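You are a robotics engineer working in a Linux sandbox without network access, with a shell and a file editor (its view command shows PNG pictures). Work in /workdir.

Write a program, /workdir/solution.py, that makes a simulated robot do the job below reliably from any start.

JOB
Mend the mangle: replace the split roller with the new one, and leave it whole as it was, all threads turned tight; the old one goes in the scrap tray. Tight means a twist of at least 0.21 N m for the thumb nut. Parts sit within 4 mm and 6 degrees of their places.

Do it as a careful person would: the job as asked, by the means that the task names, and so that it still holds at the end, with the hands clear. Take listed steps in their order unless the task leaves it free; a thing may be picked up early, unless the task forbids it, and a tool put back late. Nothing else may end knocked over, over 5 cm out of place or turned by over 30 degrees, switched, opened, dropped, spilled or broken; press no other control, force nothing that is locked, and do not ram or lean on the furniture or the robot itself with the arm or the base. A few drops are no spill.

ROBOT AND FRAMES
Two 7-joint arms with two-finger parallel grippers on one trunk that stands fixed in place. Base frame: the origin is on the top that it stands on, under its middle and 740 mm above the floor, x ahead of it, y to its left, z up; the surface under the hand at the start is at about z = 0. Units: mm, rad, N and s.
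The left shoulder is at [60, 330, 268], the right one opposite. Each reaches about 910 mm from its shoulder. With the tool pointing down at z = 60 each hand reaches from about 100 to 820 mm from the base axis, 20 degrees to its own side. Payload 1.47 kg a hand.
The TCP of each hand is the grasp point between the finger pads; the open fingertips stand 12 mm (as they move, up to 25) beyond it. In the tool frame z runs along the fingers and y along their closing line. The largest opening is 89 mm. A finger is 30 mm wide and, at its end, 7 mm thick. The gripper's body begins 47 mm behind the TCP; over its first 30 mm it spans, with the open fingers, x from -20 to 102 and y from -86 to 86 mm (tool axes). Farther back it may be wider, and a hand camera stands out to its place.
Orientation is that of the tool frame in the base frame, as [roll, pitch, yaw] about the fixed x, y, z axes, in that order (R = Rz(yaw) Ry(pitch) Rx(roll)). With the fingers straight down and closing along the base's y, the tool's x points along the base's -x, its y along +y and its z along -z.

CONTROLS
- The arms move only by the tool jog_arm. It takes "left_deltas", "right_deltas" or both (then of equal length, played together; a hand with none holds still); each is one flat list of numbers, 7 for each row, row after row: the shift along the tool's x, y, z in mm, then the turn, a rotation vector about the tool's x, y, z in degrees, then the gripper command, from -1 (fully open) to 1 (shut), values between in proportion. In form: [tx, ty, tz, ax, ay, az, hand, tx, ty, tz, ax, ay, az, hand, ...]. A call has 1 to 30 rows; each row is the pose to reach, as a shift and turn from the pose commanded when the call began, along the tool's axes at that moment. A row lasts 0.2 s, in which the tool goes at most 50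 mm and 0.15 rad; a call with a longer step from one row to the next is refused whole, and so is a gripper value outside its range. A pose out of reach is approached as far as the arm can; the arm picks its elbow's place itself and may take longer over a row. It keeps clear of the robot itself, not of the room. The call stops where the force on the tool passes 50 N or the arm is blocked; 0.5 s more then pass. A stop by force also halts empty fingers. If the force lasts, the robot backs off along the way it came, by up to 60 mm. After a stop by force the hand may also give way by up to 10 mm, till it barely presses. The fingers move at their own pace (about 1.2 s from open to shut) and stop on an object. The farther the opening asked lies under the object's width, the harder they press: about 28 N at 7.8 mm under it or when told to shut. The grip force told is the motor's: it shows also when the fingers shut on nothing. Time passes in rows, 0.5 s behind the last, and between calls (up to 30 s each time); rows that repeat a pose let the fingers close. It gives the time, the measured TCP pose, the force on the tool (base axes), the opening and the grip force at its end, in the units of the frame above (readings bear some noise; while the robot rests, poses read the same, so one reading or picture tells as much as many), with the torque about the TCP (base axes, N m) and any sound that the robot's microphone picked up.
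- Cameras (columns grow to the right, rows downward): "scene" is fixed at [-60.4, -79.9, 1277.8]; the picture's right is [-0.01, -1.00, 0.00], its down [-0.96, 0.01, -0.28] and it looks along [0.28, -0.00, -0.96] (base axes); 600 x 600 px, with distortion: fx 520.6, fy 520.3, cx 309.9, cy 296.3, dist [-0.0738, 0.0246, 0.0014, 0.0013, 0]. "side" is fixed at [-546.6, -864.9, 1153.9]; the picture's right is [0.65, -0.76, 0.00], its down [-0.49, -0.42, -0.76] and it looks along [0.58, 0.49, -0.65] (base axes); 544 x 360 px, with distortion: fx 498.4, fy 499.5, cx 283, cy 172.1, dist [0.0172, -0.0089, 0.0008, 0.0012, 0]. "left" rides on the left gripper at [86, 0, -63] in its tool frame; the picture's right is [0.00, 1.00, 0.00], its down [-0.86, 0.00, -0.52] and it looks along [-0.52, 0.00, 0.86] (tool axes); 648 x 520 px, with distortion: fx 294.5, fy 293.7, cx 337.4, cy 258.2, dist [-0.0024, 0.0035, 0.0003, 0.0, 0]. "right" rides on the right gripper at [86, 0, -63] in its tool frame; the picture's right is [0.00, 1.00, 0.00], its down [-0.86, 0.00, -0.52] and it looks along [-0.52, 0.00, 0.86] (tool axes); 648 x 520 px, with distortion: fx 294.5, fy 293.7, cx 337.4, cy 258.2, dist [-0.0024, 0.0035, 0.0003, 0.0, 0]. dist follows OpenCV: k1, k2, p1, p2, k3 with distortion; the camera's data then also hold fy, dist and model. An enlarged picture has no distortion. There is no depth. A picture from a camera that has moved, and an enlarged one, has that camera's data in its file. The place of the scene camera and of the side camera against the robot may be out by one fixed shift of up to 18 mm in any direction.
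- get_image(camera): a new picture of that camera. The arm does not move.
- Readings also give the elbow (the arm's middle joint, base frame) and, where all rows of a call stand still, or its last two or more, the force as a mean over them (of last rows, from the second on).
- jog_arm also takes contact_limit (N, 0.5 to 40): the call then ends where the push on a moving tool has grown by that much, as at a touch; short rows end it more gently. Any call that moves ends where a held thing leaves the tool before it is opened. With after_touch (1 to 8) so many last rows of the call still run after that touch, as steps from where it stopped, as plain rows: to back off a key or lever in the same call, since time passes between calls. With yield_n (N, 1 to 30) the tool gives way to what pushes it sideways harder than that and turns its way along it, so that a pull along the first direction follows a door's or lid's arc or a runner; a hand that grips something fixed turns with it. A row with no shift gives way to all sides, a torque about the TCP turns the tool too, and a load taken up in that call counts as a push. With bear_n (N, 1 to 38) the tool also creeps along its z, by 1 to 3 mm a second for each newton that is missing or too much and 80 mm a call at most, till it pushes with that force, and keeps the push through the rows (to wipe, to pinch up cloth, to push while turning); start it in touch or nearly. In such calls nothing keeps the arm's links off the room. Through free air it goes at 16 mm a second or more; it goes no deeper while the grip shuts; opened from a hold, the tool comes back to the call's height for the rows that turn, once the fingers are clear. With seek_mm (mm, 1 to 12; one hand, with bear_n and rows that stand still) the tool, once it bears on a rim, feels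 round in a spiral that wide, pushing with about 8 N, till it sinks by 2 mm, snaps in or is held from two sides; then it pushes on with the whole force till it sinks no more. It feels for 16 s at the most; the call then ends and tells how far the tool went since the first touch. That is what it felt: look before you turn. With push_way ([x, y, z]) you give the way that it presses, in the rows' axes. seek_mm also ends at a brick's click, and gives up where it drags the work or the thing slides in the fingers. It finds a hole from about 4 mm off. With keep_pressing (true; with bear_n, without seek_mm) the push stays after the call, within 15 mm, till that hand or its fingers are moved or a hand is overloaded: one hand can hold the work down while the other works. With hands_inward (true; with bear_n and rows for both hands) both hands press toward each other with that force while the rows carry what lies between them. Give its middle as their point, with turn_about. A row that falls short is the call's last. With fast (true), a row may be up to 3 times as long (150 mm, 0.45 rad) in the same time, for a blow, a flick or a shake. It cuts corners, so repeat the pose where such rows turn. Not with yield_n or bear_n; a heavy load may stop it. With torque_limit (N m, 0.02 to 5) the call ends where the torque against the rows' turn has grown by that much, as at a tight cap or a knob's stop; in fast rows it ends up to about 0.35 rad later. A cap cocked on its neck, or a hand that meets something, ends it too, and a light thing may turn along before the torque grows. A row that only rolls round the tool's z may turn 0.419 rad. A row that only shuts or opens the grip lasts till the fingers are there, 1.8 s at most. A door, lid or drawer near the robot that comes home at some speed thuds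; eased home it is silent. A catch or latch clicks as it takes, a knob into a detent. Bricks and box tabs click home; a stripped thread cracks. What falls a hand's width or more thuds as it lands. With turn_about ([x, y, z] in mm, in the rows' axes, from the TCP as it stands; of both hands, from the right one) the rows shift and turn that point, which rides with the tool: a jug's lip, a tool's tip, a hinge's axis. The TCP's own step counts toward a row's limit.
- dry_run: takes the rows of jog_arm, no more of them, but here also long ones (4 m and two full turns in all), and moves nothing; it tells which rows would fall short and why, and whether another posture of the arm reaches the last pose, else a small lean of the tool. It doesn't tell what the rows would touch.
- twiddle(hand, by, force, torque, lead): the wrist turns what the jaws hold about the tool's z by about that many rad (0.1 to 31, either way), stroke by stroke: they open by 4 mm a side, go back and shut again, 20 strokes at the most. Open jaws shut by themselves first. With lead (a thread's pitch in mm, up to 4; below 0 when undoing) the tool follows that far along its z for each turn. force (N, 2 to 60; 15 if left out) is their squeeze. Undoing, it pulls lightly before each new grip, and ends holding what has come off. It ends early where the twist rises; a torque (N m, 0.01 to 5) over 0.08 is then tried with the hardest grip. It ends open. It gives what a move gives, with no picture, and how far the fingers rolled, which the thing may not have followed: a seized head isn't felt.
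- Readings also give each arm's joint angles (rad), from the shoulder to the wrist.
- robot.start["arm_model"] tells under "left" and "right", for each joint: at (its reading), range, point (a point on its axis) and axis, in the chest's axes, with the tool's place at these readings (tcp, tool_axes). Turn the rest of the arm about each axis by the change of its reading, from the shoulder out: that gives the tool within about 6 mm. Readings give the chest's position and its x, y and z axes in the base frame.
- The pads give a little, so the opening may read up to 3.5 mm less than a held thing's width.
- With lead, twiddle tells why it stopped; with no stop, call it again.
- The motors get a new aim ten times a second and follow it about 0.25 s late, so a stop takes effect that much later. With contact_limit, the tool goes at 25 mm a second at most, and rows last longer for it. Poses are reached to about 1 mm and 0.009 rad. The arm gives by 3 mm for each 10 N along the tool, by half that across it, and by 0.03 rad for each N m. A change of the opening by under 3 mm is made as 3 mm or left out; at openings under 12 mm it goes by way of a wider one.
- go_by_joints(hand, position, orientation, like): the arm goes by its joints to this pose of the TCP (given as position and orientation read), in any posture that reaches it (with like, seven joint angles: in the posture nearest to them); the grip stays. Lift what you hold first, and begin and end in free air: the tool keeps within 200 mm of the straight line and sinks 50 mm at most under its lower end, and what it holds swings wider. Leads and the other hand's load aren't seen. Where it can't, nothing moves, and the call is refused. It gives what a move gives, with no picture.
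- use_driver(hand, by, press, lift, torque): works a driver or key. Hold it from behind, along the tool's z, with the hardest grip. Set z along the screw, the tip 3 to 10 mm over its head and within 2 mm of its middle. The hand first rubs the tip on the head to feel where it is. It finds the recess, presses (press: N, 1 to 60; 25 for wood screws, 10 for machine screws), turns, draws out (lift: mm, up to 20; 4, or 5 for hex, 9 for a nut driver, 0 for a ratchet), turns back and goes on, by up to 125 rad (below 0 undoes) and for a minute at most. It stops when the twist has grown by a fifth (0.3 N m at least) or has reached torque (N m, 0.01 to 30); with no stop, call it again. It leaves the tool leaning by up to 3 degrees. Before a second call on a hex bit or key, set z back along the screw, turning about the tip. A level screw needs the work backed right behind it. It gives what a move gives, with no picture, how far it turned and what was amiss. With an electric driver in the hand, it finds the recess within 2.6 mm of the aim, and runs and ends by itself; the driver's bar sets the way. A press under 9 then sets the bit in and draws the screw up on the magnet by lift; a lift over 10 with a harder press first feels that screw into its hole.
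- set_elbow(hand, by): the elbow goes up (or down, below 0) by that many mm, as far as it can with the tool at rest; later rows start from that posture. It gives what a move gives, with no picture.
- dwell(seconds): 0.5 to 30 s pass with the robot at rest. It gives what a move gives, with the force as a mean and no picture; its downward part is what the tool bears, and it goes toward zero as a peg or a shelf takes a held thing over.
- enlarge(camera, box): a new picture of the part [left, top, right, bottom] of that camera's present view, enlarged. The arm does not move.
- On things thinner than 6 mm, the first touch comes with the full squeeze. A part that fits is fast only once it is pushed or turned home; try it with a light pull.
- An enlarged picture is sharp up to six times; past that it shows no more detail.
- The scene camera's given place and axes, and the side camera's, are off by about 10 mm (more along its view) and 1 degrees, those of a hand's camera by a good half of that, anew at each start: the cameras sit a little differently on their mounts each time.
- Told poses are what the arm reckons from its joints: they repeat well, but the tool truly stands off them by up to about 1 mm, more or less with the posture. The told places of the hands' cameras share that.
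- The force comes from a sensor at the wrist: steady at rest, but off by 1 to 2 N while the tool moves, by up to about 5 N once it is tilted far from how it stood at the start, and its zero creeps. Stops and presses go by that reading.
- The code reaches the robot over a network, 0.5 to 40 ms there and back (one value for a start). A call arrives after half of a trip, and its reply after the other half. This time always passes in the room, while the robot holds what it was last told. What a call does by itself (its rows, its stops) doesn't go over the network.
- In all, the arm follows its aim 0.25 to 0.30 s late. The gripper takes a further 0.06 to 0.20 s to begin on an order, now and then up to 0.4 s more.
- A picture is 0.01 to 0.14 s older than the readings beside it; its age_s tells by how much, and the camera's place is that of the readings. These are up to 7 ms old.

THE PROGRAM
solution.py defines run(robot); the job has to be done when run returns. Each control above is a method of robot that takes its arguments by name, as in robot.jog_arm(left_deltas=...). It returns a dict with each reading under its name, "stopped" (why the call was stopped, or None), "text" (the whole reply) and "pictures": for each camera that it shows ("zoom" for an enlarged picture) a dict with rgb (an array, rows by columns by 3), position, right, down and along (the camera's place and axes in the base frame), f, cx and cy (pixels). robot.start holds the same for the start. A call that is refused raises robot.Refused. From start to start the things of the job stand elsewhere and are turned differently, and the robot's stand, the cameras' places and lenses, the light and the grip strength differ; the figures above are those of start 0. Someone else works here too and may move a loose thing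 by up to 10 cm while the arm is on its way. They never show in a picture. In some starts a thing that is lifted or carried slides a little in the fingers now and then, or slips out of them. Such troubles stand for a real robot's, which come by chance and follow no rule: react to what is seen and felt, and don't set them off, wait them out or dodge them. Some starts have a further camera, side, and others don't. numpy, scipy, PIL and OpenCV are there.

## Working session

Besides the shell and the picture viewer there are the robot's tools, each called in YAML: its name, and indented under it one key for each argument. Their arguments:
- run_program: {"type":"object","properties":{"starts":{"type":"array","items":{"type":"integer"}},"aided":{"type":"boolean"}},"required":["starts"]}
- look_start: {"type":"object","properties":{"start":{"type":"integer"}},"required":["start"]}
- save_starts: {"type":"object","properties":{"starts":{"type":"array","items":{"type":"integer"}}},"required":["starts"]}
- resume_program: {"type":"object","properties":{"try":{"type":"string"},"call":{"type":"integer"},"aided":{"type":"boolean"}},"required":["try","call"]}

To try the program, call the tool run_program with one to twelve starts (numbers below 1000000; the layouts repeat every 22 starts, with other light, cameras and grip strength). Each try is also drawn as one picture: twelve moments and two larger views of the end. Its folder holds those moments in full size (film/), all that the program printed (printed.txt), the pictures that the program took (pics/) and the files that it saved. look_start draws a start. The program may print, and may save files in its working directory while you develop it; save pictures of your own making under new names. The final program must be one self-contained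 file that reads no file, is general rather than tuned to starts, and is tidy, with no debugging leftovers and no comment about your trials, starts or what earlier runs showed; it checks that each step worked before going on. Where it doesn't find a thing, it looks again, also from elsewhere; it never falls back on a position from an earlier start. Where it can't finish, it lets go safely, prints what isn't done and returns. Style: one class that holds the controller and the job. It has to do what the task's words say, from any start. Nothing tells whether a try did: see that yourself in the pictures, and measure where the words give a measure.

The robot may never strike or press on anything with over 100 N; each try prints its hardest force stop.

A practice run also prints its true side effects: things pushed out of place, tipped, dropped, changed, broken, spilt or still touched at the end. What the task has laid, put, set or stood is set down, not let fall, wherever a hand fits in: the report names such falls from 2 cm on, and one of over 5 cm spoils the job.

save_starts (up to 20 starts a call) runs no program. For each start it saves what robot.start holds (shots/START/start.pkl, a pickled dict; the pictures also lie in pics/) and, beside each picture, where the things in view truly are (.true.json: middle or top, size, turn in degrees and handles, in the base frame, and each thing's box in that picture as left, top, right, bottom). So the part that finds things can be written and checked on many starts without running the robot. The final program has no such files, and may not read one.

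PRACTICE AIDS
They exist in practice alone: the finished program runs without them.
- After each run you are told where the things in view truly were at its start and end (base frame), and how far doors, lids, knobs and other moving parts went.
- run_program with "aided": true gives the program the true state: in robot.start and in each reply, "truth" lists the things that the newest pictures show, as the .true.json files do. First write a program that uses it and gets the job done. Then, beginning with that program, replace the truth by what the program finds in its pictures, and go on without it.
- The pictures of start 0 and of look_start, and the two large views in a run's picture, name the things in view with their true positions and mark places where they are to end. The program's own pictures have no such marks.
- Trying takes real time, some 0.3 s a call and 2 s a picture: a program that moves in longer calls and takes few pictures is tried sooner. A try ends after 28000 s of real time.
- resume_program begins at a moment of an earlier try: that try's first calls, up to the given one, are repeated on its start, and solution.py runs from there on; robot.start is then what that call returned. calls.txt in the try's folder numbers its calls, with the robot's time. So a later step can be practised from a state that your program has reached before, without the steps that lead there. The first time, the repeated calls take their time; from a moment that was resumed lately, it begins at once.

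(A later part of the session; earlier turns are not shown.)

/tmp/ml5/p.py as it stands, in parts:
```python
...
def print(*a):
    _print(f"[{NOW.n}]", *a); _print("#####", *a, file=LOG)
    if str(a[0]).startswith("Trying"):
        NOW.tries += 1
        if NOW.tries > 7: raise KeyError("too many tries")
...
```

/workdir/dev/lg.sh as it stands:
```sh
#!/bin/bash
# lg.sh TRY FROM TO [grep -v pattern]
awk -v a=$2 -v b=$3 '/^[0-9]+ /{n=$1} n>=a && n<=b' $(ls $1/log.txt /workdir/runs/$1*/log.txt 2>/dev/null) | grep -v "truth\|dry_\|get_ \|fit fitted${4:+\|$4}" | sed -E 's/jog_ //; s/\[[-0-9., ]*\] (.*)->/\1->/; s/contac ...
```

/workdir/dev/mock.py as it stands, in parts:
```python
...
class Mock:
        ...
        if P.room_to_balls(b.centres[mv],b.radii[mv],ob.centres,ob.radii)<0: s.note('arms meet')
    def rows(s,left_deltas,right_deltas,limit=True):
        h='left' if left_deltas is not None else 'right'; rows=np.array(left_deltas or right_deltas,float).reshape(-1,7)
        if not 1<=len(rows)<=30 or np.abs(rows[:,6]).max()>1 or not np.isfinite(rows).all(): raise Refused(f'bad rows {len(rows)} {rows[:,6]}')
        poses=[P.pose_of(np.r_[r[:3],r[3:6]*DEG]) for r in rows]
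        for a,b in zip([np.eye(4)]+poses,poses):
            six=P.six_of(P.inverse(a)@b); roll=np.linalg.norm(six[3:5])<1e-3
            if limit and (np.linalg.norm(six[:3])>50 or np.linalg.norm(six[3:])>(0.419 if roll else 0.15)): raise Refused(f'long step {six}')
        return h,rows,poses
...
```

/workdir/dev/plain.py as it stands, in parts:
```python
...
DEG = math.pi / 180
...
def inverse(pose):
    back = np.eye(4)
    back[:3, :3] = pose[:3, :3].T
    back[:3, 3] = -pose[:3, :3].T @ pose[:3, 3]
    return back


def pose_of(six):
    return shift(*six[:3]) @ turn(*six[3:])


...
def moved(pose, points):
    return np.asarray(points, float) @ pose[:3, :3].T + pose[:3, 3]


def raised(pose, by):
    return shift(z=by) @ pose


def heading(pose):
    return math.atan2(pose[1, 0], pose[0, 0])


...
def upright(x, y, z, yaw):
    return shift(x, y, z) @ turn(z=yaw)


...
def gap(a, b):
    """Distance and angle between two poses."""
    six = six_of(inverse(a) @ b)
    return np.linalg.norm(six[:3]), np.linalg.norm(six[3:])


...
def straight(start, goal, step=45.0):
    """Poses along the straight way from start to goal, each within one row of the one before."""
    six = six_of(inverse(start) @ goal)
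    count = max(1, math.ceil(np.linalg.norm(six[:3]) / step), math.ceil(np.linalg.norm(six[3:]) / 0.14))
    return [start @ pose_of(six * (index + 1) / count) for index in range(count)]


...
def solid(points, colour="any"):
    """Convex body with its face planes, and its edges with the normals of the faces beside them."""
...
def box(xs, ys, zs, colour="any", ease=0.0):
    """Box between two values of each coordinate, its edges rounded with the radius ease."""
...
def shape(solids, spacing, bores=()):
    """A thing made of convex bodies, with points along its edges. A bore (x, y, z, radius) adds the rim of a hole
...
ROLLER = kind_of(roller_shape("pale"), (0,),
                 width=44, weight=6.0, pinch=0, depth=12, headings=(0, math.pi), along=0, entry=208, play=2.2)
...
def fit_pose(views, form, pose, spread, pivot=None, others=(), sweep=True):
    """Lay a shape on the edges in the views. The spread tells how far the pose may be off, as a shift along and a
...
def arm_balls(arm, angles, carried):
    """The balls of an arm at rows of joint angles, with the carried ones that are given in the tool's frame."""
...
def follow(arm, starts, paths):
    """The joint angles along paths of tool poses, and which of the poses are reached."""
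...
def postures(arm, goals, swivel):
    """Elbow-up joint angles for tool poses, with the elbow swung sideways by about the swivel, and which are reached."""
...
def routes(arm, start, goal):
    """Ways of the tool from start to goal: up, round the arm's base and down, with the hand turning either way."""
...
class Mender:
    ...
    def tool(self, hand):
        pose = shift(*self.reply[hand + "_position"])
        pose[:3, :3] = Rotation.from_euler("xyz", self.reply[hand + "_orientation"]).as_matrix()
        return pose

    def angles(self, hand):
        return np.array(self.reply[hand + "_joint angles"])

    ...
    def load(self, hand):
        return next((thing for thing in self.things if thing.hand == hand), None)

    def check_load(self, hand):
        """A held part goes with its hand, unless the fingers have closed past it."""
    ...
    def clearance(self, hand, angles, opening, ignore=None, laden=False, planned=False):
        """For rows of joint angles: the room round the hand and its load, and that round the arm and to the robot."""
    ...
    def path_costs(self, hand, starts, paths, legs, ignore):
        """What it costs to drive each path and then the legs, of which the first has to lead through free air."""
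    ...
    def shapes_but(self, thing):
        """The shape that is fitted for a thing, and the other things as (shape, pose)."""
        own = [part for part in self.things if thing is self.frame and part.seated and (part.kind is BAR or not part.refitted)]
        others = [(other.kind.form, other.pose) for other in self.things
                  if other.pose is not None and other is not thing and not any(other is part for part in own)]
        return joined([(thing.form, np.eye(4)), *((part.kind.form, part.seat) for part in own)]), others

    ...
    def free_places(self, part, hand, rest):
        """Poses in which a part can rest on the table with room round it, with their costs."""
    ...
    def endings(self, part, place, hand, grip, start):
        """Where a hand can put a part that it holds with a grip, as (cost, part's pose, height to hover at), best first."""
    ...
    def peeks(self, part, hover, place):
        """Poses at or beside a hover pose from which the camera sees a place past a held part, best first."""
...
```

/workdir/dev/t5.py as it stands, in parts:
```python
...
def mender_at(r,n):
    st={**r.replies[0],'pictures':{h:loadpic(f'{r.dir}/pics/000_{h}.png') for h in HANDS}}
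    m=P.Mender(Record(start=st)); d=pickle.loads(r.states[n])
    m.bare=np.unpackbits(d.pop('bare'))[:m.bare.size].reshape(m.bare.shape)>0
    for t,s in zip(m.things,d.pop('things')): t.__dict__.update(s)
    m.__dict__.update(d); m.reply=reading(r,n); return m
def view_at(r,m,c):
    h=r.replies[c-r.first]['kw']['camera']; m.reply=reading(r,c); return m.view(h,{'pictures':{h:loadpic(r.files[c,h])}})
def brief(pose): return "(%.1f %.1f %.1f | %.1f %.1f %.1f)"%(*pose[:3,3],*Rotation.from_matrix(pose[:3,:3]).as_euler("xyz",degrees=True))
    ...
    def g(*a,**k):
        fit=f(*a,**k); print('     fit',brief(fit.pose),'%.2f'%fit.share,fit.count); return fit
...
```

View /workdir/pics/m.png

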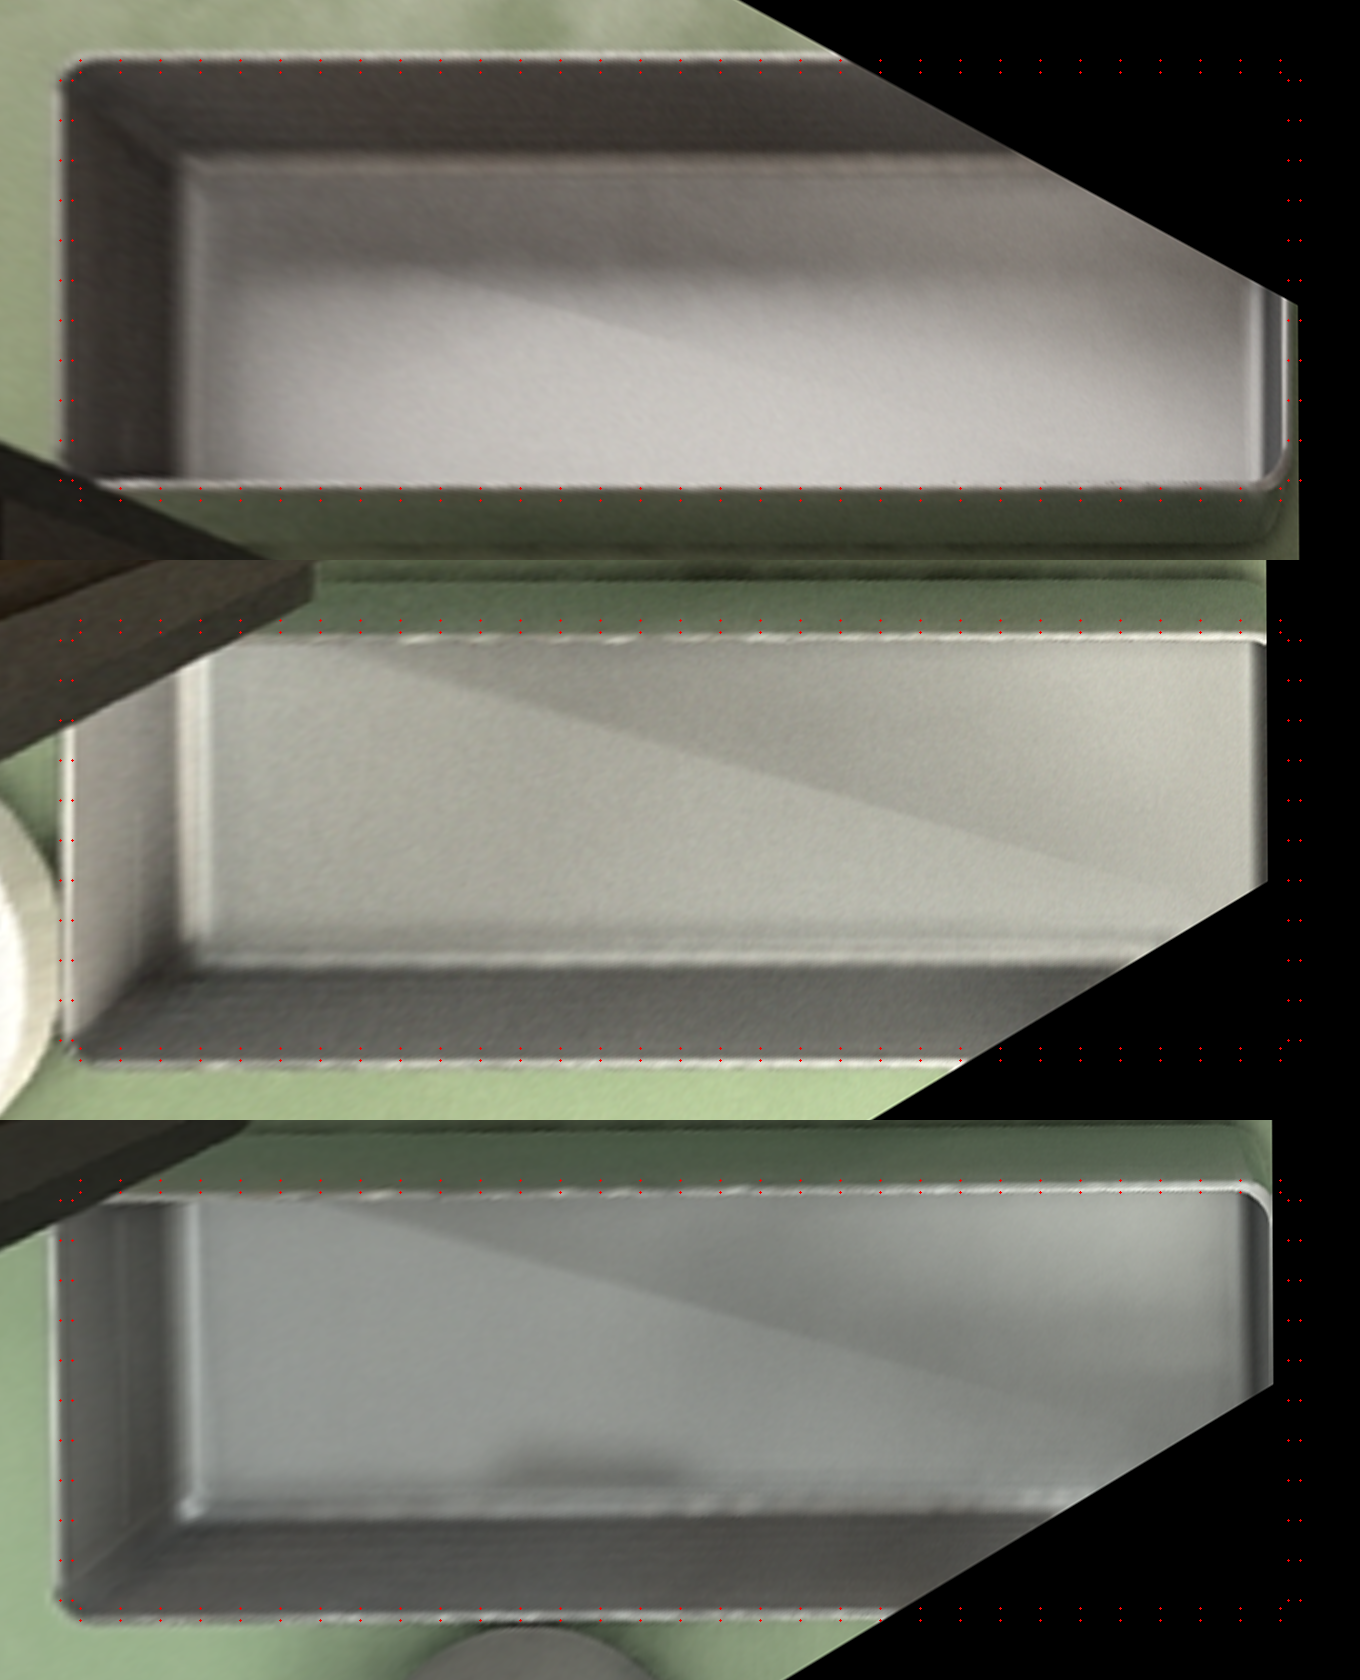

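```bash
cd /workdir; cat > dev/t9c.py <<'E'
import sys; sys.path.insert(0,'/workdir/dev')
from t5 import *
import warnings; warnings.simplefilter('ignore')
def tray_form(hx,hy,h,t,taper,r=8):
    def wall(a,b,n):
        a,b,n=map(np.array,(a,b,n))
        return solid([(*(p-n*d),z) for p in (a,b) for d,z in ((taper*(1-4/h),4),(taper+t,4),(0,h),(t,h))])
    walls=[wall((-hx+r,s*hy),(hx-r,s*hy),(0,s)) for s in (1,-1)]+[wall((s*hx,-hy+r),(s*hx,hy-r),(s,0)) for s in (1,-1)]
    return shape([box((-hx+taper,hx-taper),(-hy+taper,hy-taper),(0,4),"pale"),*walls],5)
data=pickle.load(open('/tmp/traydata.pkl','rb'))[::2]
for s in (101,103,104,106,107,108,109):
    r=load(f'018_start{s}')
    t=[t for t in r.replies[0]['truth'] if t['name']=='scrap'][0]
    f=[f for f in r.fits if f['name']=='TRAY' and f['n']>150][0]; c=f['n']
    f=max([g for g in r.fits if g['name']=='TRAY' and g['n']==c and np.hypot(*(g['pose'][:2,3]-t['top'][:2]))<8],key=lambda g:g['share'])
    m=mender_at(r,c); v=view_at(r,m,c); pose=upright(*t['top'][:2],0,heading(f['pose']))
    data.append((s,c,v,pose,m.shapes_but(m.tray)[1]))
def score(p,show=False):
    f=tray_form(*p)
    fits=[fit_pose([v],f,pose,[1.5,1.5,1,0.003,0.003,0.005],others=oth,sweep=False) for s,c,v,pose,oth in data]
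    if show: print(np.array([f.share for f in fits])); print(np.array([gap(f.pose,d[3])[0] for f,d in zip(fits,data)]))
    return np.mean([f.share for f in fits])
for p in ([155,55,30,3,0],[155,55,30,1.5,0],[155,55,30,1.5,2],[155,55,30,1.5,4],[154,54,30,0.3,2]):
    print(p,score(p,True))
p=[155,55,30,1.5,2]; best=score(p)
for step in (1,0.5):
    for i in range(5):
        for d in (step,-step):
            while True:
                q=list(p); q[i]+=d
                if q[3]<0.2 or q[4]<0: break
                sc=score(q)
                if sc>best+0.002: p,best=q,sc; print(p,round(best,3),flush=True)
                else: break
score(p,True)
E
timeout 550 python3 dev/t9c.py
```

```text
[0.68 0.9  0.83 0.75 0.77 0.6  0.86 0.79 0.82 0.68 0.6  0.84 0.8  0.71 0.77 0.82 0.73 0.64 0.8 ]
[4.6  1.32 3.72 3.06 3.26 5.41 2.31 2.84 5.09 2.18 2.49 4.12 1.65 2.71 4.02 1.71 2.45 1.04 3.16]
[155, 55, 30, 3, 0] 0.7586718570002247
[0.63 0.83 0.7  0.65 0.7  0.6  0.83 0.71 0.72 0.72 0.52 0.76 0.79 0.6  0.56 0.86 0.89 0.65 0.86]
[3.19 2.25 2.86 1.78 2.13 5.21 2.01 2.68 4.37 2.4  2.86 3.48 1.46 2.45 2.63 1.39 2.43 4.69 2.92]
[155, 55, 30, 1.5, 0] 0.7156442252542096
[0.66 0.5  0.74 0.74 0.68 0.47 0.64 0.66 0.69 0.8  0.78 0.5  0.67 0.69 0.67 0.71 0.63 0.54 0.71]
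[3.28 2.39 1.85 1.92 2.01 6.71 1.95 2.92 4.06 1.15 2.58 3.35 1.68 2.84 3.15 2.04 2.1  3.43 3.09]
[155, 55, 30, 1.5, 2] 0.6557533714796491
[0.65 0.53 0.84 0.64 0.72 0.69 0.61 0.65 0.68 0.61 0.78 0.66 0.65 0.7  0.68 0.69 0.64 0.79 0.7 ]
[3.92 2.54 2.81 1.79 2.42 3.35 1.95 2.63 4.66 3.99 2.66 3.39 1.39 2.76 3.11 1.31 2.19 2.33 2.9 ]
[155, 55, 30, 1.5, 4] 0.6790940680678433
[0.64 0.5  0.83 0.68 0.72 0.55 0.61 0.69 0.83 0.65 0.95 0.69 0.67 0.71 0.7  0.73 0.64 0.72 0.73]
[3.54 1.94 2.35 1.42 1.92 4.69 1.27 2.2  3.61 3.58 4.42 2.89 1.42 2.48 2.96 1.31 1.73 2.38 2.6 ]
[154, 54, 30, 0.3, 2] 0.6967167225619576
[156, 55, 30, 1.5, 2] 0.661
[156, 54, 30, 1.5, 2] 0.694
[156, 54, 30, 1.0, 2] 0.698
[0.68 0.52 0.83 0.65 0.73 0.48 0.61 0.67 0.89 0.77 0.87 0.67 0.69 0.78 0.7  0.72 0.6  0.7  0.7 ]
[2.22 0.46 2.83 2.02 1.99 3.37 2.55 2.36 5.08 3.98 4.11 4.08 2.64 3.47 3.79 1.79 2.42 2.43 3.77]
```

```bash
cd /workdir; python3 - <<'E'
import re
s=open('dev/t9c.py').read()
a=s.index('def tray_form'); b=s.index('data=pickle')
s=s[:a]+'''def tray_form(t,e,zf,r=6):
    section=((0,4),(0,30),(t,30),(t+e,zf))
    walls=[solid([(x,s*(55-d),z) for x in (-155+r,155-r) for d,z in section]) for s in (1,-1)]+[solid([(s*(155-d),y,z) for y in (-55+r,55-r) for d,z in section]) for s in (1,-1)]
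    return shape([box((-155,155),(-55,55),(0,4),"pale"),*walls],5)
'''+s[b:s.index('for p in ([155')]+'''
for t in (2,3):
  for e in (0,2):
    for zf in (5,7,9,11): print(t,e,zf,round(score([t,e,zf]),3),flush=True)
'''
open('dev/t9d.py','w').write(s)
E
timeout 550 python3 dev/t9d.py
```

```text
2 0 5 0.627
2 0 7 0.722
2 0 9 0.731
2 0 11 0.723
2 2 5 0.634
2 2 7 0.634
2 2 9 0.694
2 2 11 0.737
3 0 5 0.598
3 0 7 0.696
3 0 9 0.745
3 0 11 0.731
3 2 5 0.644
3 2 7 0.614
3 2 9 0.687
3 2 11 0.737
```

```bash
cd /workdir; W=200 dev/lg.sh 018_start100 149 165; awk '/^[0-9]+ /{n=$1} n>=156 && n<=165' runs/018_start100/log.txt | grep dry_ | cut -c1-300; echo; W=200 dev/lg.sh 018_start107 160 226 "mangle ("
```

```text
149 t294 L let_go>move 3r -> [327.3,323.9,135.1] (0.4 0.0 -143.8) F[0.3,-0.2,-0.1] T[0.02,0.05,0.02] w40.8 
##### Done: take off the second bearing block.
151 t298 L approach>go 14r -> [429.0,-61.1,221.5] (0.3 -0.1 -174.3) F[-0.3,-0.2,0.1] T[0.01,-0.04,0.01] w55.6 
 fit measure_mangle FRAME [152] (428.7 -60.8 0.0 | 0.0 0.1 5.9) moved [-0.65 0.37 -0.06] [ 0.02 0.04 -0.05] share 0.95 n 542
 mangle (429.3 -61.0 0.1 | 0.0 0.0 6.0) seen (429.0 -60.9 0.0 | 0.0 0.0 6.0) mount [-3.93 -4.08 16.53] [ 0.19 0.25 -0.05]
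154 t299 L take>move 2r -> [428.9,-60.2,188.2] (0.2 -0.2 -174.3) F[-0.2,-0.5,0.0] T[0.07,-0.03,0.01] w55.6 
155 t302 L take>move 10r {'cl': 5} -> [428.9,-60.9,140.6] (0.2 -0.2 -174.2) F[0.0,-0.3,0.2] T[0.04,0.01,0.01] w55.6 
156 t303 L take>grip 1r -> [428.2,-61.2,140.6] (0.2 0.0 -174.3) F[-0.41,-0.16,0.56] T[0.0,0.45,-0.05] w43.6 
157 t307 L rise>move 17r {'cl': 14.0} -> [428.9,-60.3,225.1] (0.1 0.0 -173.9) F[-0.1,-0.4,-5.4] T[0.05,-0.01,0.01] w43.6 
158 t308 L rise>move 3r -> [429.0,-60.7,287.4] (0.1 -0.1 -173.9) F[0.1,-0.1,-5.4] T[0.02,0.02,0.01] w43.6 
160 t314 L carry>go 17r -> [11.0,112.8,228.0] (-0.2 -1.6 -88.0) F[11.6,-39.2,-15.4] T[-0.44,0.24,-1.42] w45.2 TEXT the left upper arm leant on something,up to 41 N|hardest press of base,trunk or arm s
##### Trying again: the left arm fell short of its way.
162 t315 L bring>back_off 3r -> [11.6,117.6,305.1] (1.5 -0.8 -88.2) F[13.0,-9.9,-3.1] T[-0.3,-0.73,-1.6] w47.2 TEXT the left upper arm leant on something,up to 48 N|hardest press of base,trunk or arm 
##### Trying again: the left hand finds no way with the split roller.
164 t317 L bring>back_off 3r -> [10.4,119.6,378.5] (0.0 0.2 -85.2) F[0.0,-0.4,-5.2] T[0.07,0.0,0.01] w44.9 TEXT the left upper arm leant on something,up to 15 N|hardest press of base,trunk or arm so f
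##### Trying again: the left hand finds no way with the split roller.
##### Trying again: the left hand finds no way with the split roller.
##### Trying again: the left hand finds no way with the split roller.
##### Trying again: the left hand finds no way with the split roller.
##### Trying again: the left hand finds no way with the split roller.
##### Trying again: the left hand finds no way with the split roller.
##### Traceback (most recent call last):
 File "solution.py",line 1659,in bring
 self.set_down(part,place if direct else None)
 ~~~~~~~~~~~~~^^^^^^^^^^^^^^^^^^^^^^^^^^^^^^^^^
 File "solution.py",line 1474,in set_down
 end,hover = self.carry(part,place)
 ~~~~~~~~~~^^^^^^^^^^^^^
 File "solution.py",line 1451,in carry
 raise RuntimeError(f"the {hand} hand finds no way with the {part.name}")
RuntimeError: the left hand finds no way with the split roller

During handling of the above exception,another exception occurred:

Traceback (most recent call last):
 File "solution.py",line 1792,in run
 body(NOW.mender)
 ~~~~^^^^^^^^^^^^
 File "solution.py",line 1788,in body
 def body(m): m.mend()
 ~~~~~~^^
 File "solution.py",line 1674,in mend
 self.bring(*steps[0][:2])
 ~~~~~~~~~~^^^^^^^^^^^^^^^
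 File "solution.py",line 1663,in bring
 print(f"Trying again: {snag}.")
 ~~~~~^^^^^^^^^^^^^^^^^^^^^^^^^^
 File "solution.py",line 1712,in print
 if NOW.tries > 7: raise KeyError("too many tries")
 ^^^^^^^^^^^^^^^^^^^^^^^^^^^^^^^^
KeyError: 'too many tries'

##### cpu 9 t 317.1
159 t0 cpu1.4 L dry_ way_to>in_reach 18 rows ok
161 t0 L dry_ back_off>in_reach 3 rows ok
163 t0 L dry_ back_off>in_reach 3 rows ok

160 t314 R take>grip 1r -> [192.6,-105.6,140.8] (0.1 0.0 108.6) F[0.04,0.28,0.27] T[-0.08,-0.02,0.0] w43.7 
161 t318 R rise>move 17r {'cl': 14.0} -> [192.4,-105.3,225.2] (0.1 0.0 108.6) F[0.1,0.0,-5.6] T[-0.01,0.02,0.01] w43.7 
162 t320 R rise>move 3r -> [192.3,-105.7,287.7] (-0.0 -0.1 108.6) F[0.3,0.4,-5.8] T[-0.04,0.04,0.0] w43.7 
164 t323 R carry>go 12r -> [236.8,55.6,168.4] (-0.2 0.1 169.1) F[0.3,0.6,-5.5] T[-0.09,0.04,0.01] w43.7 
 fit measure_load ROLLER [165] (236.8 55.5 156.1 | -0.2 0.2 169.0) moved [-0. 0.15 -0.26] [-0. 0.09 -0.08] share 0.92 n 96
 fit measure_load ROLLER [165] (236.8 55.5 156.1 | -0.2 0.2 169.0) moved [ 0.02 0.15 -0.26] [-0. 0.13 -0.08] share 0.92 n 96
 fit measure_load ROLLER [165] (236.7 55.5 156.1 | -0.2 0.2 169.0) moved [ 0.12 0.15 -0.26] [-0. 0.13 -0.08] share 0.93 n 96
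 find scrap tray True 150 [165] (276.8 220.7 -0.0 | 0.0 -0.0 168.7) was (303.2 215.4 0.0 | 0.0 -0.0 169.0) shares [0.63,0.58,0.4]
179 t326 R go>change_posture 7r -> [236.6,54.8,439.9] (-0.1 0.1 169.1) F[0.1,0.5,-5.6] T[-0.07,0.01,0.01] w43.7 
180 t328 R go_b go>change_posture -> [209.2,60.9,439.7] (-0.2 0.1 169.1) F[0.2,0.2,-5.5] T[-0.04,0.03,0.0] w43.7 
190 t329 R go>change_posture 1r -> [209.3,61.0,440.0] (-0.2 0.1 169.1) F[0.2,0.2,-5.5] T[-0.04,0.03,0.0] w43.7 
191 t330 R go_b go>change_posture -> [91.5,84.0,439.3] (-0.2 0.0 168.9) F[0.0,0.2,-5.4] T[-0.04,0.02,0.02] w43.7 
201 t331 R go>change_posture 1r -> [91.6,84.1,440.6] (-0.2 0.0 168.9) F[0.2,0.4,-5.3] T[-0.06,0.03,0.01] w43.7 
202 t333 R go_b go>change_posture -> [325.7,38.1,440.2] (-0.2 0.0 168.9) F[0.3,0.3,-5.7] T[-0.05,0.05,0.01] w43.7 
208 t341 R carry>go 30r -> [278.7,46.1,167.6] (-0.1 0.2 -11.1) F[0.3,0.5,-5.5] T[-0.07,0.04,0.01] w43.7 
209 t342 R carry>go 1r -> [278.6,45.9,169.3] (-0.1 0.1 -11.1) F[0.3,0.1,-5.4] T[-0.01,0.04,0.0] w43.7 
 fit measure_load ROLLER [210] (278.6 46.0 157.1 | -0.1 0.2 -11.2) moved [-0. 0.16 -0.18] [-0. 0.09 -0.04] share 0.94 n 96
 fit measure_load ROLLER [210] (278.6 46.0 157.1 | -0.1 0.3 -11.2) moved [ 0.01 0.16 -0.17] [-0. 0.14 -0.04] share 0.95 n 96
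 fit measure_load ROLLER [210] (281.6 45.4 157.1 | -0.1 0.3 -11.2) moved [ 3.08 0.16 -0.17] [-0. 0.14 -0.04] share 0.93 n 97
 find scrap tray False 150 [210] was (276.8 220.7 -0.0 | 0.0 -0.0 168.7) shares [0.51,0.43,0.38]
212 t347 R step_aside>go 23r -> [249.4,-579.2,451.6] (-0.0 -0.5 -100.1) F[0.1,0.3,-5.5] T[-0.04,0.02,0.02] w43.7 
214 t349 L look_at>go 8r -> [276.6,376.4,339.6] (0.1 -0.1 89.9) F[0.3,-0.3,-0.1] T[0.06,0.02,0.01] w88.7 
 find scrap tray True 260 [215] (311.4 220.3 -0.0 | -0.0 -0.0 168.9) was (276.8 220.7 -0.0 | 0.0 -0.0 168.7) shares [0.76,0.71]
217 t352 L step_aside>go 8r -> [250.4,580.0,450.5] (-0.0 0.2 100.2) F[0.1,-0.6,0.0] T[0.1,-0.01,0.01] w88.7 
219 t357 R carry>go 22r -> [313.0,46.4,228.0] (-0.4 0.0 -11.0) F[0.1,0.5,-5.7] T[-0.08,0.02,0.02] w43.7 
 fit measure_load ROLLER [220] (312.7 44.7 215.2 | -0.4 0.0 -11.0) moved [-0. -1.62 -0.8 ] [0.01 0.05 0.04] share 0.55 n 88
 fit measure_load ROLLER [220] (315.9 45.8 209.3 | -0.4 0.1 -10.9) moved [ 2.93 0.15 -6.65] [-0. 0.1 0.08] share 0.91 n 102
 fit measure_load ROLLER [220] (305.9 47.8 209.3 | -0.4 0.1 -10.9) moved [-7.25 0.14 -6.68] [0. 0.07 0.07] share 0.85 n 112
 find scrap tray True 150 [220] (308.3 214.0 -0.0 | 0.0 -0.0 169.1) was (311.4 220.3 -0.0 | -0.0 -0.0 168.9) shares [0.8,0.71,0.64]
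221 t360 R set_down>move 10r -> [307.2,214.3,81.0] (-0.0 -0.1 -11.2) F[0.1,0.4,-5.5] T[-0.07,0.02,0.01] w43.7 
222 t364 R set_down>lower 19r {'cl': 3} -> [305.2,214.4,44.5] (-0.1 0.0 -11.1) F[0.4,0.4,-4.7] T[-0.05,0.1,0.01] w43.7 STOP 18
223 t365 R let_go>grip 1r -> [305.3,214.6,44.7] (-0.0 -0.1 -11.1) F[0.18,0.1,-1.2] T[-0.06,0.03,0.01] w55.2 
224 t366 R let_go>move 3r -> [305.1,213.9,124.1] (-0.1 -0.1 -11.2) F[0.2,0.3,-0.4] T[-0.05,0.03,0.0] w55.2 
 find split roller True 150 [225] (305.5 214.8 25.3 | 0.0 -0.2 -11.0) was (308.3 214.0 26.0 | -0.0 0.0 -10.9) shares [0.88,0.71,0.43]
##### Done: scrap the split roller.
```

```bash
cd /workdir; ls runs/018_start100/film; python3 - <<'E'
import sys; sys.path.insert(0,'dev')
from t5 import *
r=load('018_start100')
for c in (158,159,160,162):
    x=r.replies[c]; print(c,x['name'],x['text'][:1500].replace('\n',' | '))
rows=np.array(r.replies[160]['kw']['left_deltas']).reshape(-1,7)
m=mender_at(r,159); a=m.aims['left']
path=[a@pose_of(np.r_[q[:3],q[3:6]*DEG]) for q in rows]
ang,ok=follow(m.arms['left'],m.angles('left'),[path])
h,ar=m.clearance('left',ang[0],44,laden=True)
for p,q,hh,aa in zip(path,ang[0],h,ar): print(brief(p),q,round(hh),round(aa))
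E
```

```text
00_0s.png
01_22s.png
02_50s.png
03_69s.png
04_93s.png
05_115s.png
06_130s.png
07_165s.png
08_203s.png
09_239s.png
10_284s.png
11_317s.png
158 jog_arm t: 308.4 | left_position: [429.0, -60.7, 287.4] | left_orientation: [-3.14, -0.002, -3.035] | left_force: [0.1, -0.1, -5.4] | left_ft_torque: [0.02, 0.02, 0.01] | left_width: 43.6 | left_finger_force: 27.8 | left_joint angles: [0.56, 0.209, 0.286, 1.62, -0.059, 1.321, -2.18] | left_elbow: [146.0, 258.9, 543.9] | right_position: [250.7, -579.7, 450.7] | right_orientation: [-3.14, -0.002, -1.738] | right_force: [0.0, 0.0, -0.5] | right_ft_torque: [0.01, 0.0, -0.01] | right_width: 48.4 | right_finger_force: 0.1 | right_joint angles: [-0.621, -0.471, -0.192, 1.831, -0.089, 1.772, 0.927] | right_elbow: [-17.1, -286.9, 552.2] | left joints allow a turn about the tool's z of: [0.873, -5.236] | chest position: [-0.1, -0.0, 268.0] | chest axes: [[1.0, 0.0, -0.0001], [0.0, 1.0, 0.0], [0.0001, 0.0, 1.0]]
159 dry_run every row is in reach
160 jog_arm t: 314.3 | left_position: [11.0, 112.8, 228.0] | left_orientation: [3.138, -0.028, -1.536] | left_force: [11.6, -39.2, -15.4] | left_ft_torque: [-0.44, 0.24, -1.42] | left_width: 45.2 | left_finger_force: 27.4 | left_joint angles: [0.925, -1.216, 0.604, 2.73, 0.576, 1.538, -0.382] | left_elbow: [-119.9, 519.9, 410.1] | right_position: [250.7, -579.7, 450.7] | right_orientation: [-3.14, -0.002, -1.738] | right_force: [0.0, 0.1, -0.4] | right_ft_torque: [0.0, 0.01, 0.0] | right_width: 48.4 | right_finger_force: 0.1 | right_joint angles: [-0.621, -0.471, -0.192, 1.831, -0.089, 1.772, 0.927] | right_elbow: [-17.1, -286.9, 552.2] | left joints allow a turn about the tool's z of: [4.189, -2.269] | the left upper arm leant on something, up to 41 N | chest position: [-0.1, -0.0, 268.0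] | chest axes: [[1.0, 0.0, 0.0], [0.0, 1.0, 0.0], [0.0, 0.0, 1.0]] | hardest press of base, trunk or arm so far: 41 N
162 jog_arm t: 315.4 | left_position: [11.6, 117.6, 305.1] | left_orientation: [-3.115, -0.014, -1.539] | left_force: [13.0, -9.9, -3.1] | left_ft_torque: [-0.3, -0.73, -1.6] | left_width: 47.2 | left_finger_force: 27.9 | left_joint angles: [0.888, -1.154, 0.499, 2.503, 0.438, 1.702, -0.36] | left_elbow: [-117.1, 507.0, 429.0] | right_position: [250.7, -579.7, 450.7] | right_orientation: [-3.14, -0.002, -1.738] | right_force: [0.0, 0.0, -0.4] | right_ft_torque: [0.01, 0.0, -0.01] | right_width: 48.4 | right_finger_force: 0.1 | right_joint angles: [-0.621, -0.473, -0.192, 1.831, -0.089, 1.772, 0.927] | right_elbow: [-17.1, -286.9, 552.2] | left joints allow a turn about the tool's z of: [4.189, -4.538] | the left upper arm leant on something, up to 48 N | chest position: [-0.1, -0.0, 268.0] | chest axes: [[1.0, 0.0, 0.0], [0.0, 1.0, 0.0], [0.0, 0.0, 1.0]] | hardest press of base, trunk or arm so far: 48 N
(392.3 -67.2 297.2 | -179.9 -0.0 -168.7) [ 0.59  0.14  0.3   1.68 -0.04  1.33 -2.04] 26 164
(356.3 -70.8 306.6 | -179.9 -0.0 -163.4) [ 0.62  0.07  0.32  1.74 -0.02  1.34 -1.9 ] 40 132
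(321.2 -71.5 316.1 | -179.9 -0.0 -158.1) [ 0.65 -0.    0.34  1.79  0.    1.35 -1.77] 43 104
(287.0 -69.6 325.5 | -179.9 -0.0 -152.8) [ 0.67 -0.07  0.37  1.84  0.03  1.37 -1.63] 52 79
(254.1 -65.0 335.0 | -179.9 -0.0 -147.5) [ 0.69 -0.15  0.39  1.88  0.06  1.4  -1.51] 62 61
(219.1 -57.1 335.0 | -179.9 -0.0 -141.6) [ 0.71 -0.23  0.42  1.95  0.09  1.4  -1.37] 62 46
(186.1 -46.3 335.0 | -180.0 -0.0 -135.7) [ 0.72 -0.31  0.44  2.02  0.13  1.41 -1.24] 63 40
(155.3 -33.0 335.0 | -180.0 -0.0 -129.7) [ 0.74 -0.4   0.47  2.08  0.18  1.42 -1.12] 71 43
(126.8 -17.3 335.0 | -180.0 -0.0 -123.8) [ 0.75 -0.5   0.49  2.14  0.23  1.45 -1.01] 89 52
(100.8 0.5 335.0 | -180.0 -0.0 -117.9) [ 0.76 -0.59  0.5   2.19  0.27  1.48 -0.9 ] 115 65
(77.6 20.1 335.0 | -180.0 -0.0 -112.0) [ 0.77 -0.69  0.51  2.24  0.32  1.53 -0.79] 139 67
(59.0 39.0 313.6 | -180.0 -0.0 -106.7) [ 0.79 -0.79  0.53  2.35  0.37  1.52 -0.7 ] 150 44
(42.8 59.0 292.2 | -180.0 -0.0 -101.4) [ 0.81 -0.9   0.55  2.45  0.42  1.52 -0.61] 160 27
(29.0 79.8 270.8 | -180.0 -0.0 -96.1) [ 0.84 -1.01  0.57  2.54  0.47  1.53 -0.53] 169 13
(17.6 101.3 249.4 | -180.0 -0.0 -90.8) [ 0.88 -1.12  0.59  2.64  0.52  1.56 -0.44] 176 4
(8.6 123.1 228.0 | -180.0 -0.0 -85.5) [ 0.92 -1.24  0.61  2.73  0.57  1.59 -0.34] 181 3
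(8.6 123.1 228.0 | -180.0 -0.0 -85.5) [ 0.92 -1.24  0.61  2.73  0.57  1.59 -0.34] 181 3
```

View /workdir/runs/018_start100/film.png

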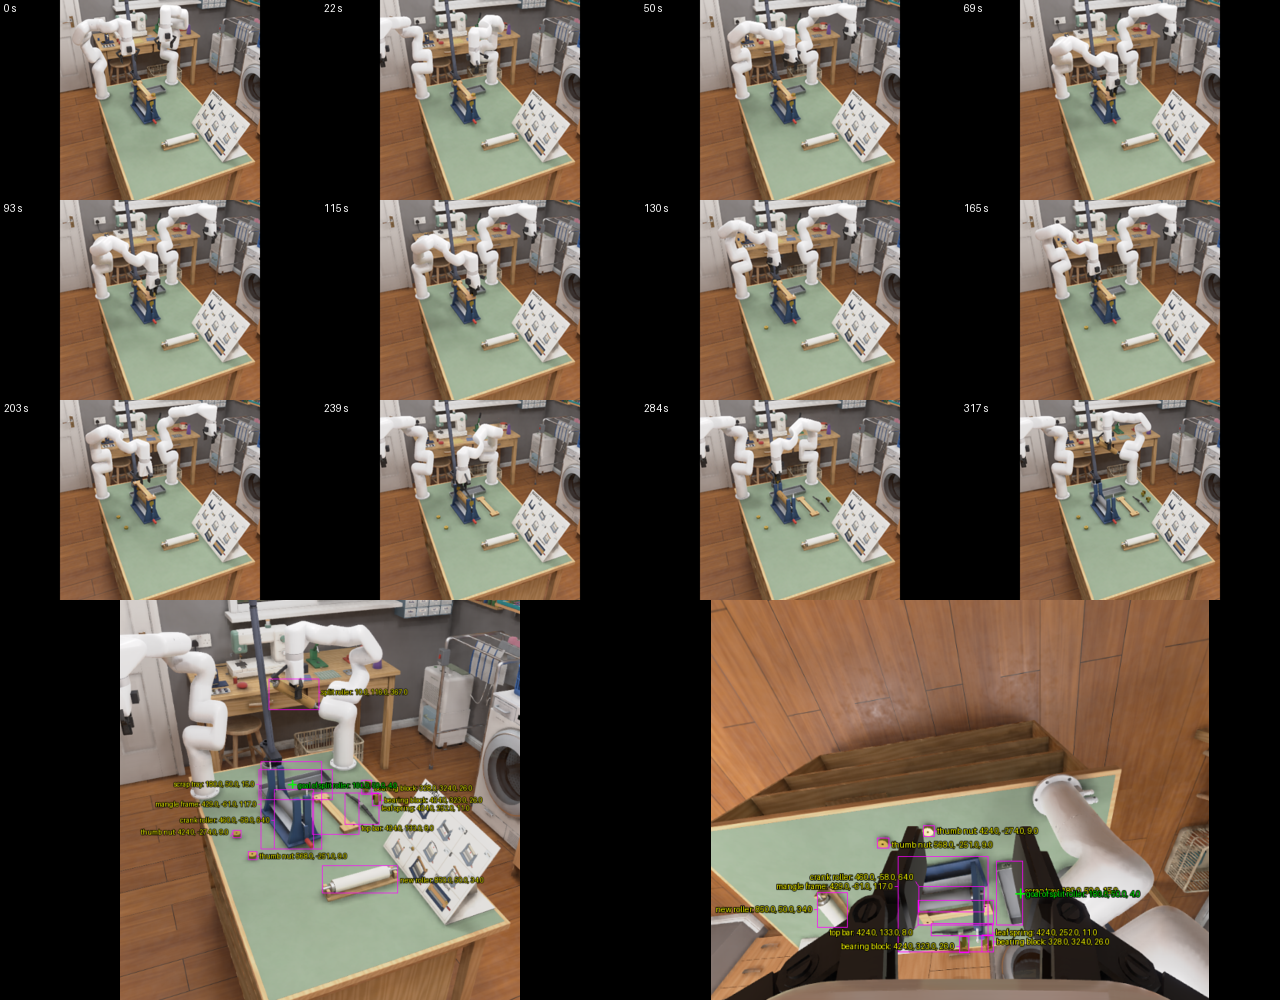

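```bash
cd /workdir; grep -l "leant" runs/*/log.txt; grep -h "TEXT" runs/018*/log.txt | sed 's/.*TEXT//' | cut -c1-100 | sort | uniq -c; python3 - <<'E'
import sys,warnings; warnings.simplefilter('ignore'); sys.path.insert(0,'dev')
from t5 import *
for s in range(100,112):
    r=load(f'018_start{s}')
    for i,x in enumerate(r.replies):
        if x.get('name')=='jog_arm' and 'out of reach' in x['text']: print(s,i,[l for l in x['text'].split('\n') if 'out of reach' in l][0][:200]); 
r=load('018_start100')
for c in (160,162):
    m=mender_at(r,c); hand='left'; part=m.load(hand); arm=m.arms[hand]
    b=arm_balls(arm,m.angles(hand),np.zeros((0,4)))
    pts=moved(m.tool(hand)@part.held,part.form.corners)
    d=np.linalg.norm(pts[:,None]-b.centres,axis=2)-b.radii
    i,j=np.unravel_index(d.argmin(),d.shape); print(c,d.min(),pts[i],b.links[j],b.centres[j],b.radii[j])
m=mender_at(r,163); m.reply=r.replies[164]; m.aims['left']=m.tool('left'); part=m.load('left')
print(m.clearance('left',m.angles('left')[None],44,laden=True))
e=m.endings(part,m.tray,'left',inverse(part.held),m.tool('left')); print([(c,brief(p)) for c,p,_ in e])
e=m.endings(part,None,'left',inverse(part.held),m.tool('left')); print([(c,brief(p)) for c,p,_ in e][:3])
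goal=raised(e[0][1]@inverse(part.held),60)
paths=routes(m.arms['left'],m.aims['left'],goal)
ang,ok=follow(m.arms['left'],m.angles('left'),paths); h,a=m.clearance('left',ang,44,laden=True)
print(ok.all(1),h.min(1),a.min(1))
E
```

```text
runs/017_start2/log.txt
runs/018_start100/log.txt
    260  head pan, tilt: [-0.236, 1.126]
      1  the left upper arm leant on something, up to 15 N|hardest press of base, trunk or arm so far: 48 N
      1  the left upper arm leant on something, up to 41 N|hardest press of base, trunk or arm so far: 41 N
      1  the left upper arm leant on something, up to 48 N|hardest press of base, trunk or arm so far: 48 N
      1  the right tool went since the first touch: [0.0, 0.0, -0.8]
111 41 left hand out of reach, approached as far as the arm can: row 7 (row 7: the arm would meet the robot's body; short by 0.0 mm and 0.07 rad)
111 42 left hand out of reach, approached as far as the arm can: row 2 (row 2: the arm would meet the robot's body; short by 0.0 mm and 0.401 rad)
111 43 left hand out of reach, approached as far as the arm can: row 2 (row 2: the arm would meet the robot's body; short by 0.0 mm and 0.401 rad)
111 44 left hand out of reach, approached as far as the arm can: row 2 (row 2: the arm would meet the robot's body; short by 0.0 mm and 0.401 rad)
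111 45 left hand out of reach, approached as far as the arm can: row 2 (row 2: the arm would meet the robot's body; short by 0.0 mm and 0.401 rad)
111 46 left hand out of reach, approached as far as the arm can: row 2 (row 2: the arm would meet the robot's body; short by 0.0 mm and 0.401 rad)
111 47 left hand out of reach, approached as far as the arm can: row 2 (row 2: the arm would meet the robot's body; short by 0.0 mm and 0.401 rad)
111 48 left hand out of reach, approached as far as the arm can: row 2 (row 2: the arm would meet the robot's body; short by 0.0 mm and 0.401 rad)
160 6.732568699154541 [  6.26 248.5  218.29] 1 [ -3.93 281.85 268.02] 54.0
162 -21.524531598919992 [  5.42 253.21 285.51] 1 [ -2.11 279.52 268.02] 54.0
(array([220.63]), array([42.13]))
[(np.float64(1.5838137531246588), '(184.8 51.8 26.0 | -0.0 0.0 94.5)'), (np.float64(5.318853445649562), '(184.8 51.8 26.0 | 0.0 -0.0 -85.5)')]
[]Traceback (most recent call last):
  File "<stdin>", line 18, in <module>
IndexError: list index out of range
```

```bash
cd /workdir; python3 - <<'E'
import sys,warnings; warnings.simplefilter('ignore'); sys.path.insert(0,'dev')
from t5 import *
r=load('018_start100')
m=mender_at(r,163); m.reply=r.replies[164]; m.aims['left']=m.tool('left'); part=m.load('left'); m.check_load('left')
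m.last_view=view_at(r,mender_at(r,163),152)
print(brief(m.tool('left')),m.angles('left'),m.openings,m.waiting, m.bare.sum())
grip=inverse(part.held)
print(len(m.free_places(part,'left',ROLLER.rests[0])))
for c,end,hover in m.endings(part,m.tray,'left',grip,m.tool('left')):
    chain=[raised(end@grip,hover),end@grip]
    print('end',brief(chain[0]))
    for goal in m.peeks(part,chain[0],m.tray)+[chain[0]]:
        paths=routes(m.arms['left'],m.aims['left'],goal)
        ang,ok=follow(m.arms['left'],m.angles('left'),paths); h,a=m.clearance('left',ang,44,laden=True)
        legs=[straight(a_,b_,30) for a_,b_ in zip([goal,*chain],chain)]
        good=ok.all(1)
        print(brief(goal),good.sum(),h.min(1)[good].max(initial=-99).round(),a.min(1)[good].max(initial=-99).round(),m.path_costs('left',m.angles('left'),paths,[],part).min(),m.path_costs('left',m.angles('left'),paths,legs,part).min())
E
```

```text
(10.4 119.6 378.5 | -180.0 0.2 -85.2) [ 0.84 -1.03  0.43  2.25  0.38  1.86 -0.3 ] {'left': 0, 'right': 48} {'right'} 19167
48
end (184.8 51.8 168.0 | -180.0 -0.0 -85.5)
(18.1 3.5 228.0 | -180.0 -0.0 -85.5) 8 143.0 -21.0 inf inf
(357.0 30.4 228.0 | -180.0 -0.0 -85.5) 8 25.0 55.0 3.015465007600643 inf
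(27.6 -116.2 228.0 | -180.0 -0.0 -85.5) 8 141.0 -4.0 inf inf
(27.6 -116.2 168.0 | -180.0 -0.0 -85.5) 8 129.0 -9.0 inf inf
(8.6 123.1 228.0 | -180.0 -0.0 -85.5) 8 181.0 -20.0 inf inf
(357.0 30.4 168.0 | -180.0 -0.0 -85.5) 8 21.0 51.0 3.4184315409836894 inf
(366.5 -89.2 168.0 | -180.0 -0.0 -85.5) 8 -12.0 45.0 inf inf
(366.5 -89.2 228.0 | -180.0 -0.0 -85.5) 8 17.0 44.0 4.291822415509409 inf
(184.8 51.8 168.0 | -180.0 -0.0 -85.5) 8 40.0 59.0 1.6 1.9413134547716926
end (184.8 51.8 168.0 | 180.0 0.0 94.5)
(351.5 100.2 168.0 | 180.0 0.0 94.5) 8 37.0 49.0 7.272834100377266 inf
(351.5 100.2 228.0 | 180.0 0.0 94.5) 8 38.0 49.0 5.655873044300059 inf
(12.6 73.2 228.0 | 180.0 0.0 94.5) 16 169.0 -15.0 inf inf
(342.0 219.8 168.0 | 180.0 0.0 94.5) 8 77.0 49.0 4.965277553290055 7.577747533179707
(3.1 192.9 168.0 | 180.0 0.0 94.5) 8 129.0 2.0 11.370675007924335 inf
(342.0 219.8 228.0 | 180.0 0.0 94.5) 8 92.0 49.0 4.753469521144564 7.3764567353610175
(12.6 73.2 168.0 | 180.0 0.0 94.5) 9 129.0 -15.0 inf inf
(361.0 -19.5 228.0 | 180.0 0.0 94.5) 8 20.0 50.0 8.743200307671607 inf
(184.8 51.8 168.0 | 180.0 0.0 94.5) 8 40.0 36.0 5.8679772565039325 8.45335716167117
```

```bash
cd /workdir; python3 - <<'E'
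import sys,warnings; warnings.simplefilter('ignore'); sys.path.insert(0,'dev')
from t5 import *
r=load('018_start100')
m=mender_at(r,163); m.reply=r.replies[164]; m.aims['left']=m.tool('left'); part=m.load('left'); m.check_load('left')
grip=inverse(part.held); print(brief(grip), brief(ROLLER.rests[0]))
fp=m.free_places(part,'left',ROLLER.rests[0])
for pose,c in fp[:48:3]:
    ch=[raised(pose@grip,by) for by in (4,25,60)]
    a,ok=postures(m.arms['left'],ch,0)
    print(brief(pose),round(c,1),ok,m.clearance('left',a,56,part,planned=True))
E
```

```text
(-0.0 -0.0 12.0 | 180.0 0.0 180.0) (0.0 0.0 22.0 | 0.0 0.0 0.0)
(784.0 -228.0 22.0 | 0.0 0.0 6.0) 29.8 [False False False] (array([ 0.32,  6.41, 10.23]), array([36.08, 42.79, 50.9 ]))
(976.0 -180.0 22.0 | 0.0 0.0 6.0) 39.0 [False False False] (array([25.96, 23.65, 23.74]), array([41.9 , 52.05, 47.25]))
(976.0 -132.0 22.0 | 0.0 0.0 36.0) 37.7 [False False False] (array([40.45, 47.03, 42.58]), array([48.06, 38.89, 52.34]))
(1000.0 -84.0 22.0 | 0.0 0.0 66.0) 38.1 [False False False] (array([45.19, 43.27, 42.63]), array([49.6 , 54.51, 65.46]))
(736.0 -36.0 22.0 | 0.0 0.0 96.0) 24.6 [False False False] (array([-4.04, -3.6 , 15.33]), array([39.72, 45.3 , 43.57]))
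(1024.0 -156.0 22.0 | 0.0 0.0 96.0) 42.1 [False False False] (array([34.41, 37.03, 42.79]), array([39.37, 46.57, 60.29]))
(1096.0 -36.0 22.0 | 0.0 0.0 126.0) 43.5 [False False False] (array([51.94, 50.05, 46.76]), array([52.39, 54.79, 61.37]))
(856.0 -228.0 22.0 | 0.0 0.0 156.0) 33.2 [False False False] (array([12.56, 10.65, 14.65]), array([55.78, 42.64, 42.52]))
(784.0 -228.0 22.0 | 0.0 0.0 -174.0) 29.8 [False False False] (array([ 0.3 ,  6.43, 10.27]), array([36.07, 42.77, 50.88]))
(976.0 -180.0 22.0 | 0.0 0.0 -174.0) 39.0 [False False False] (array([37.37, 36.87, 42.2 ]), array([41.88, 52.03, 47.23]))
(976.0 -132.0 22.0 | 0.0 0.0 -144.0) 37.7 [False False False] (array([40.5 , 47.09, 42.63]), array([48.04, 38.86, 52.32]))
(1000.0 -84.0 22.0 | 0.0 0.0 -114.0) 38.1 [False False False] (array([45.22, 43.3 , 42.66]), array([49.57, 54.49, 65.44]))
(736.0 -36.0 22.0 | 0.0 0.0 -84.0) 24.6 [False False False] (array([-4.08, -3.63, 15.32]), array([39.7 , 45.26, 43.55]))
(1024.0 -156.0 22.0 | 0.0 0.0 -84.0) 42.1 [False False False] (array([34.4 , 37.03, 42.78]), array([39.36, 46.57, 60.29]))
(1096.0 -36.0 22.0 | 0.0 0.0 -54.0) 43.5 [False False False] (array([51.91, 50.02, 46.74]), array([52.42, 54.81, 61.39]))
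(856.0 -228.0 22.0 | 0.0 0.0 -24.0) 33.2 [False False False] (array([-2.99, -4.9 , -9.91]), array([55.8 , 42.67, 42.54]))
```

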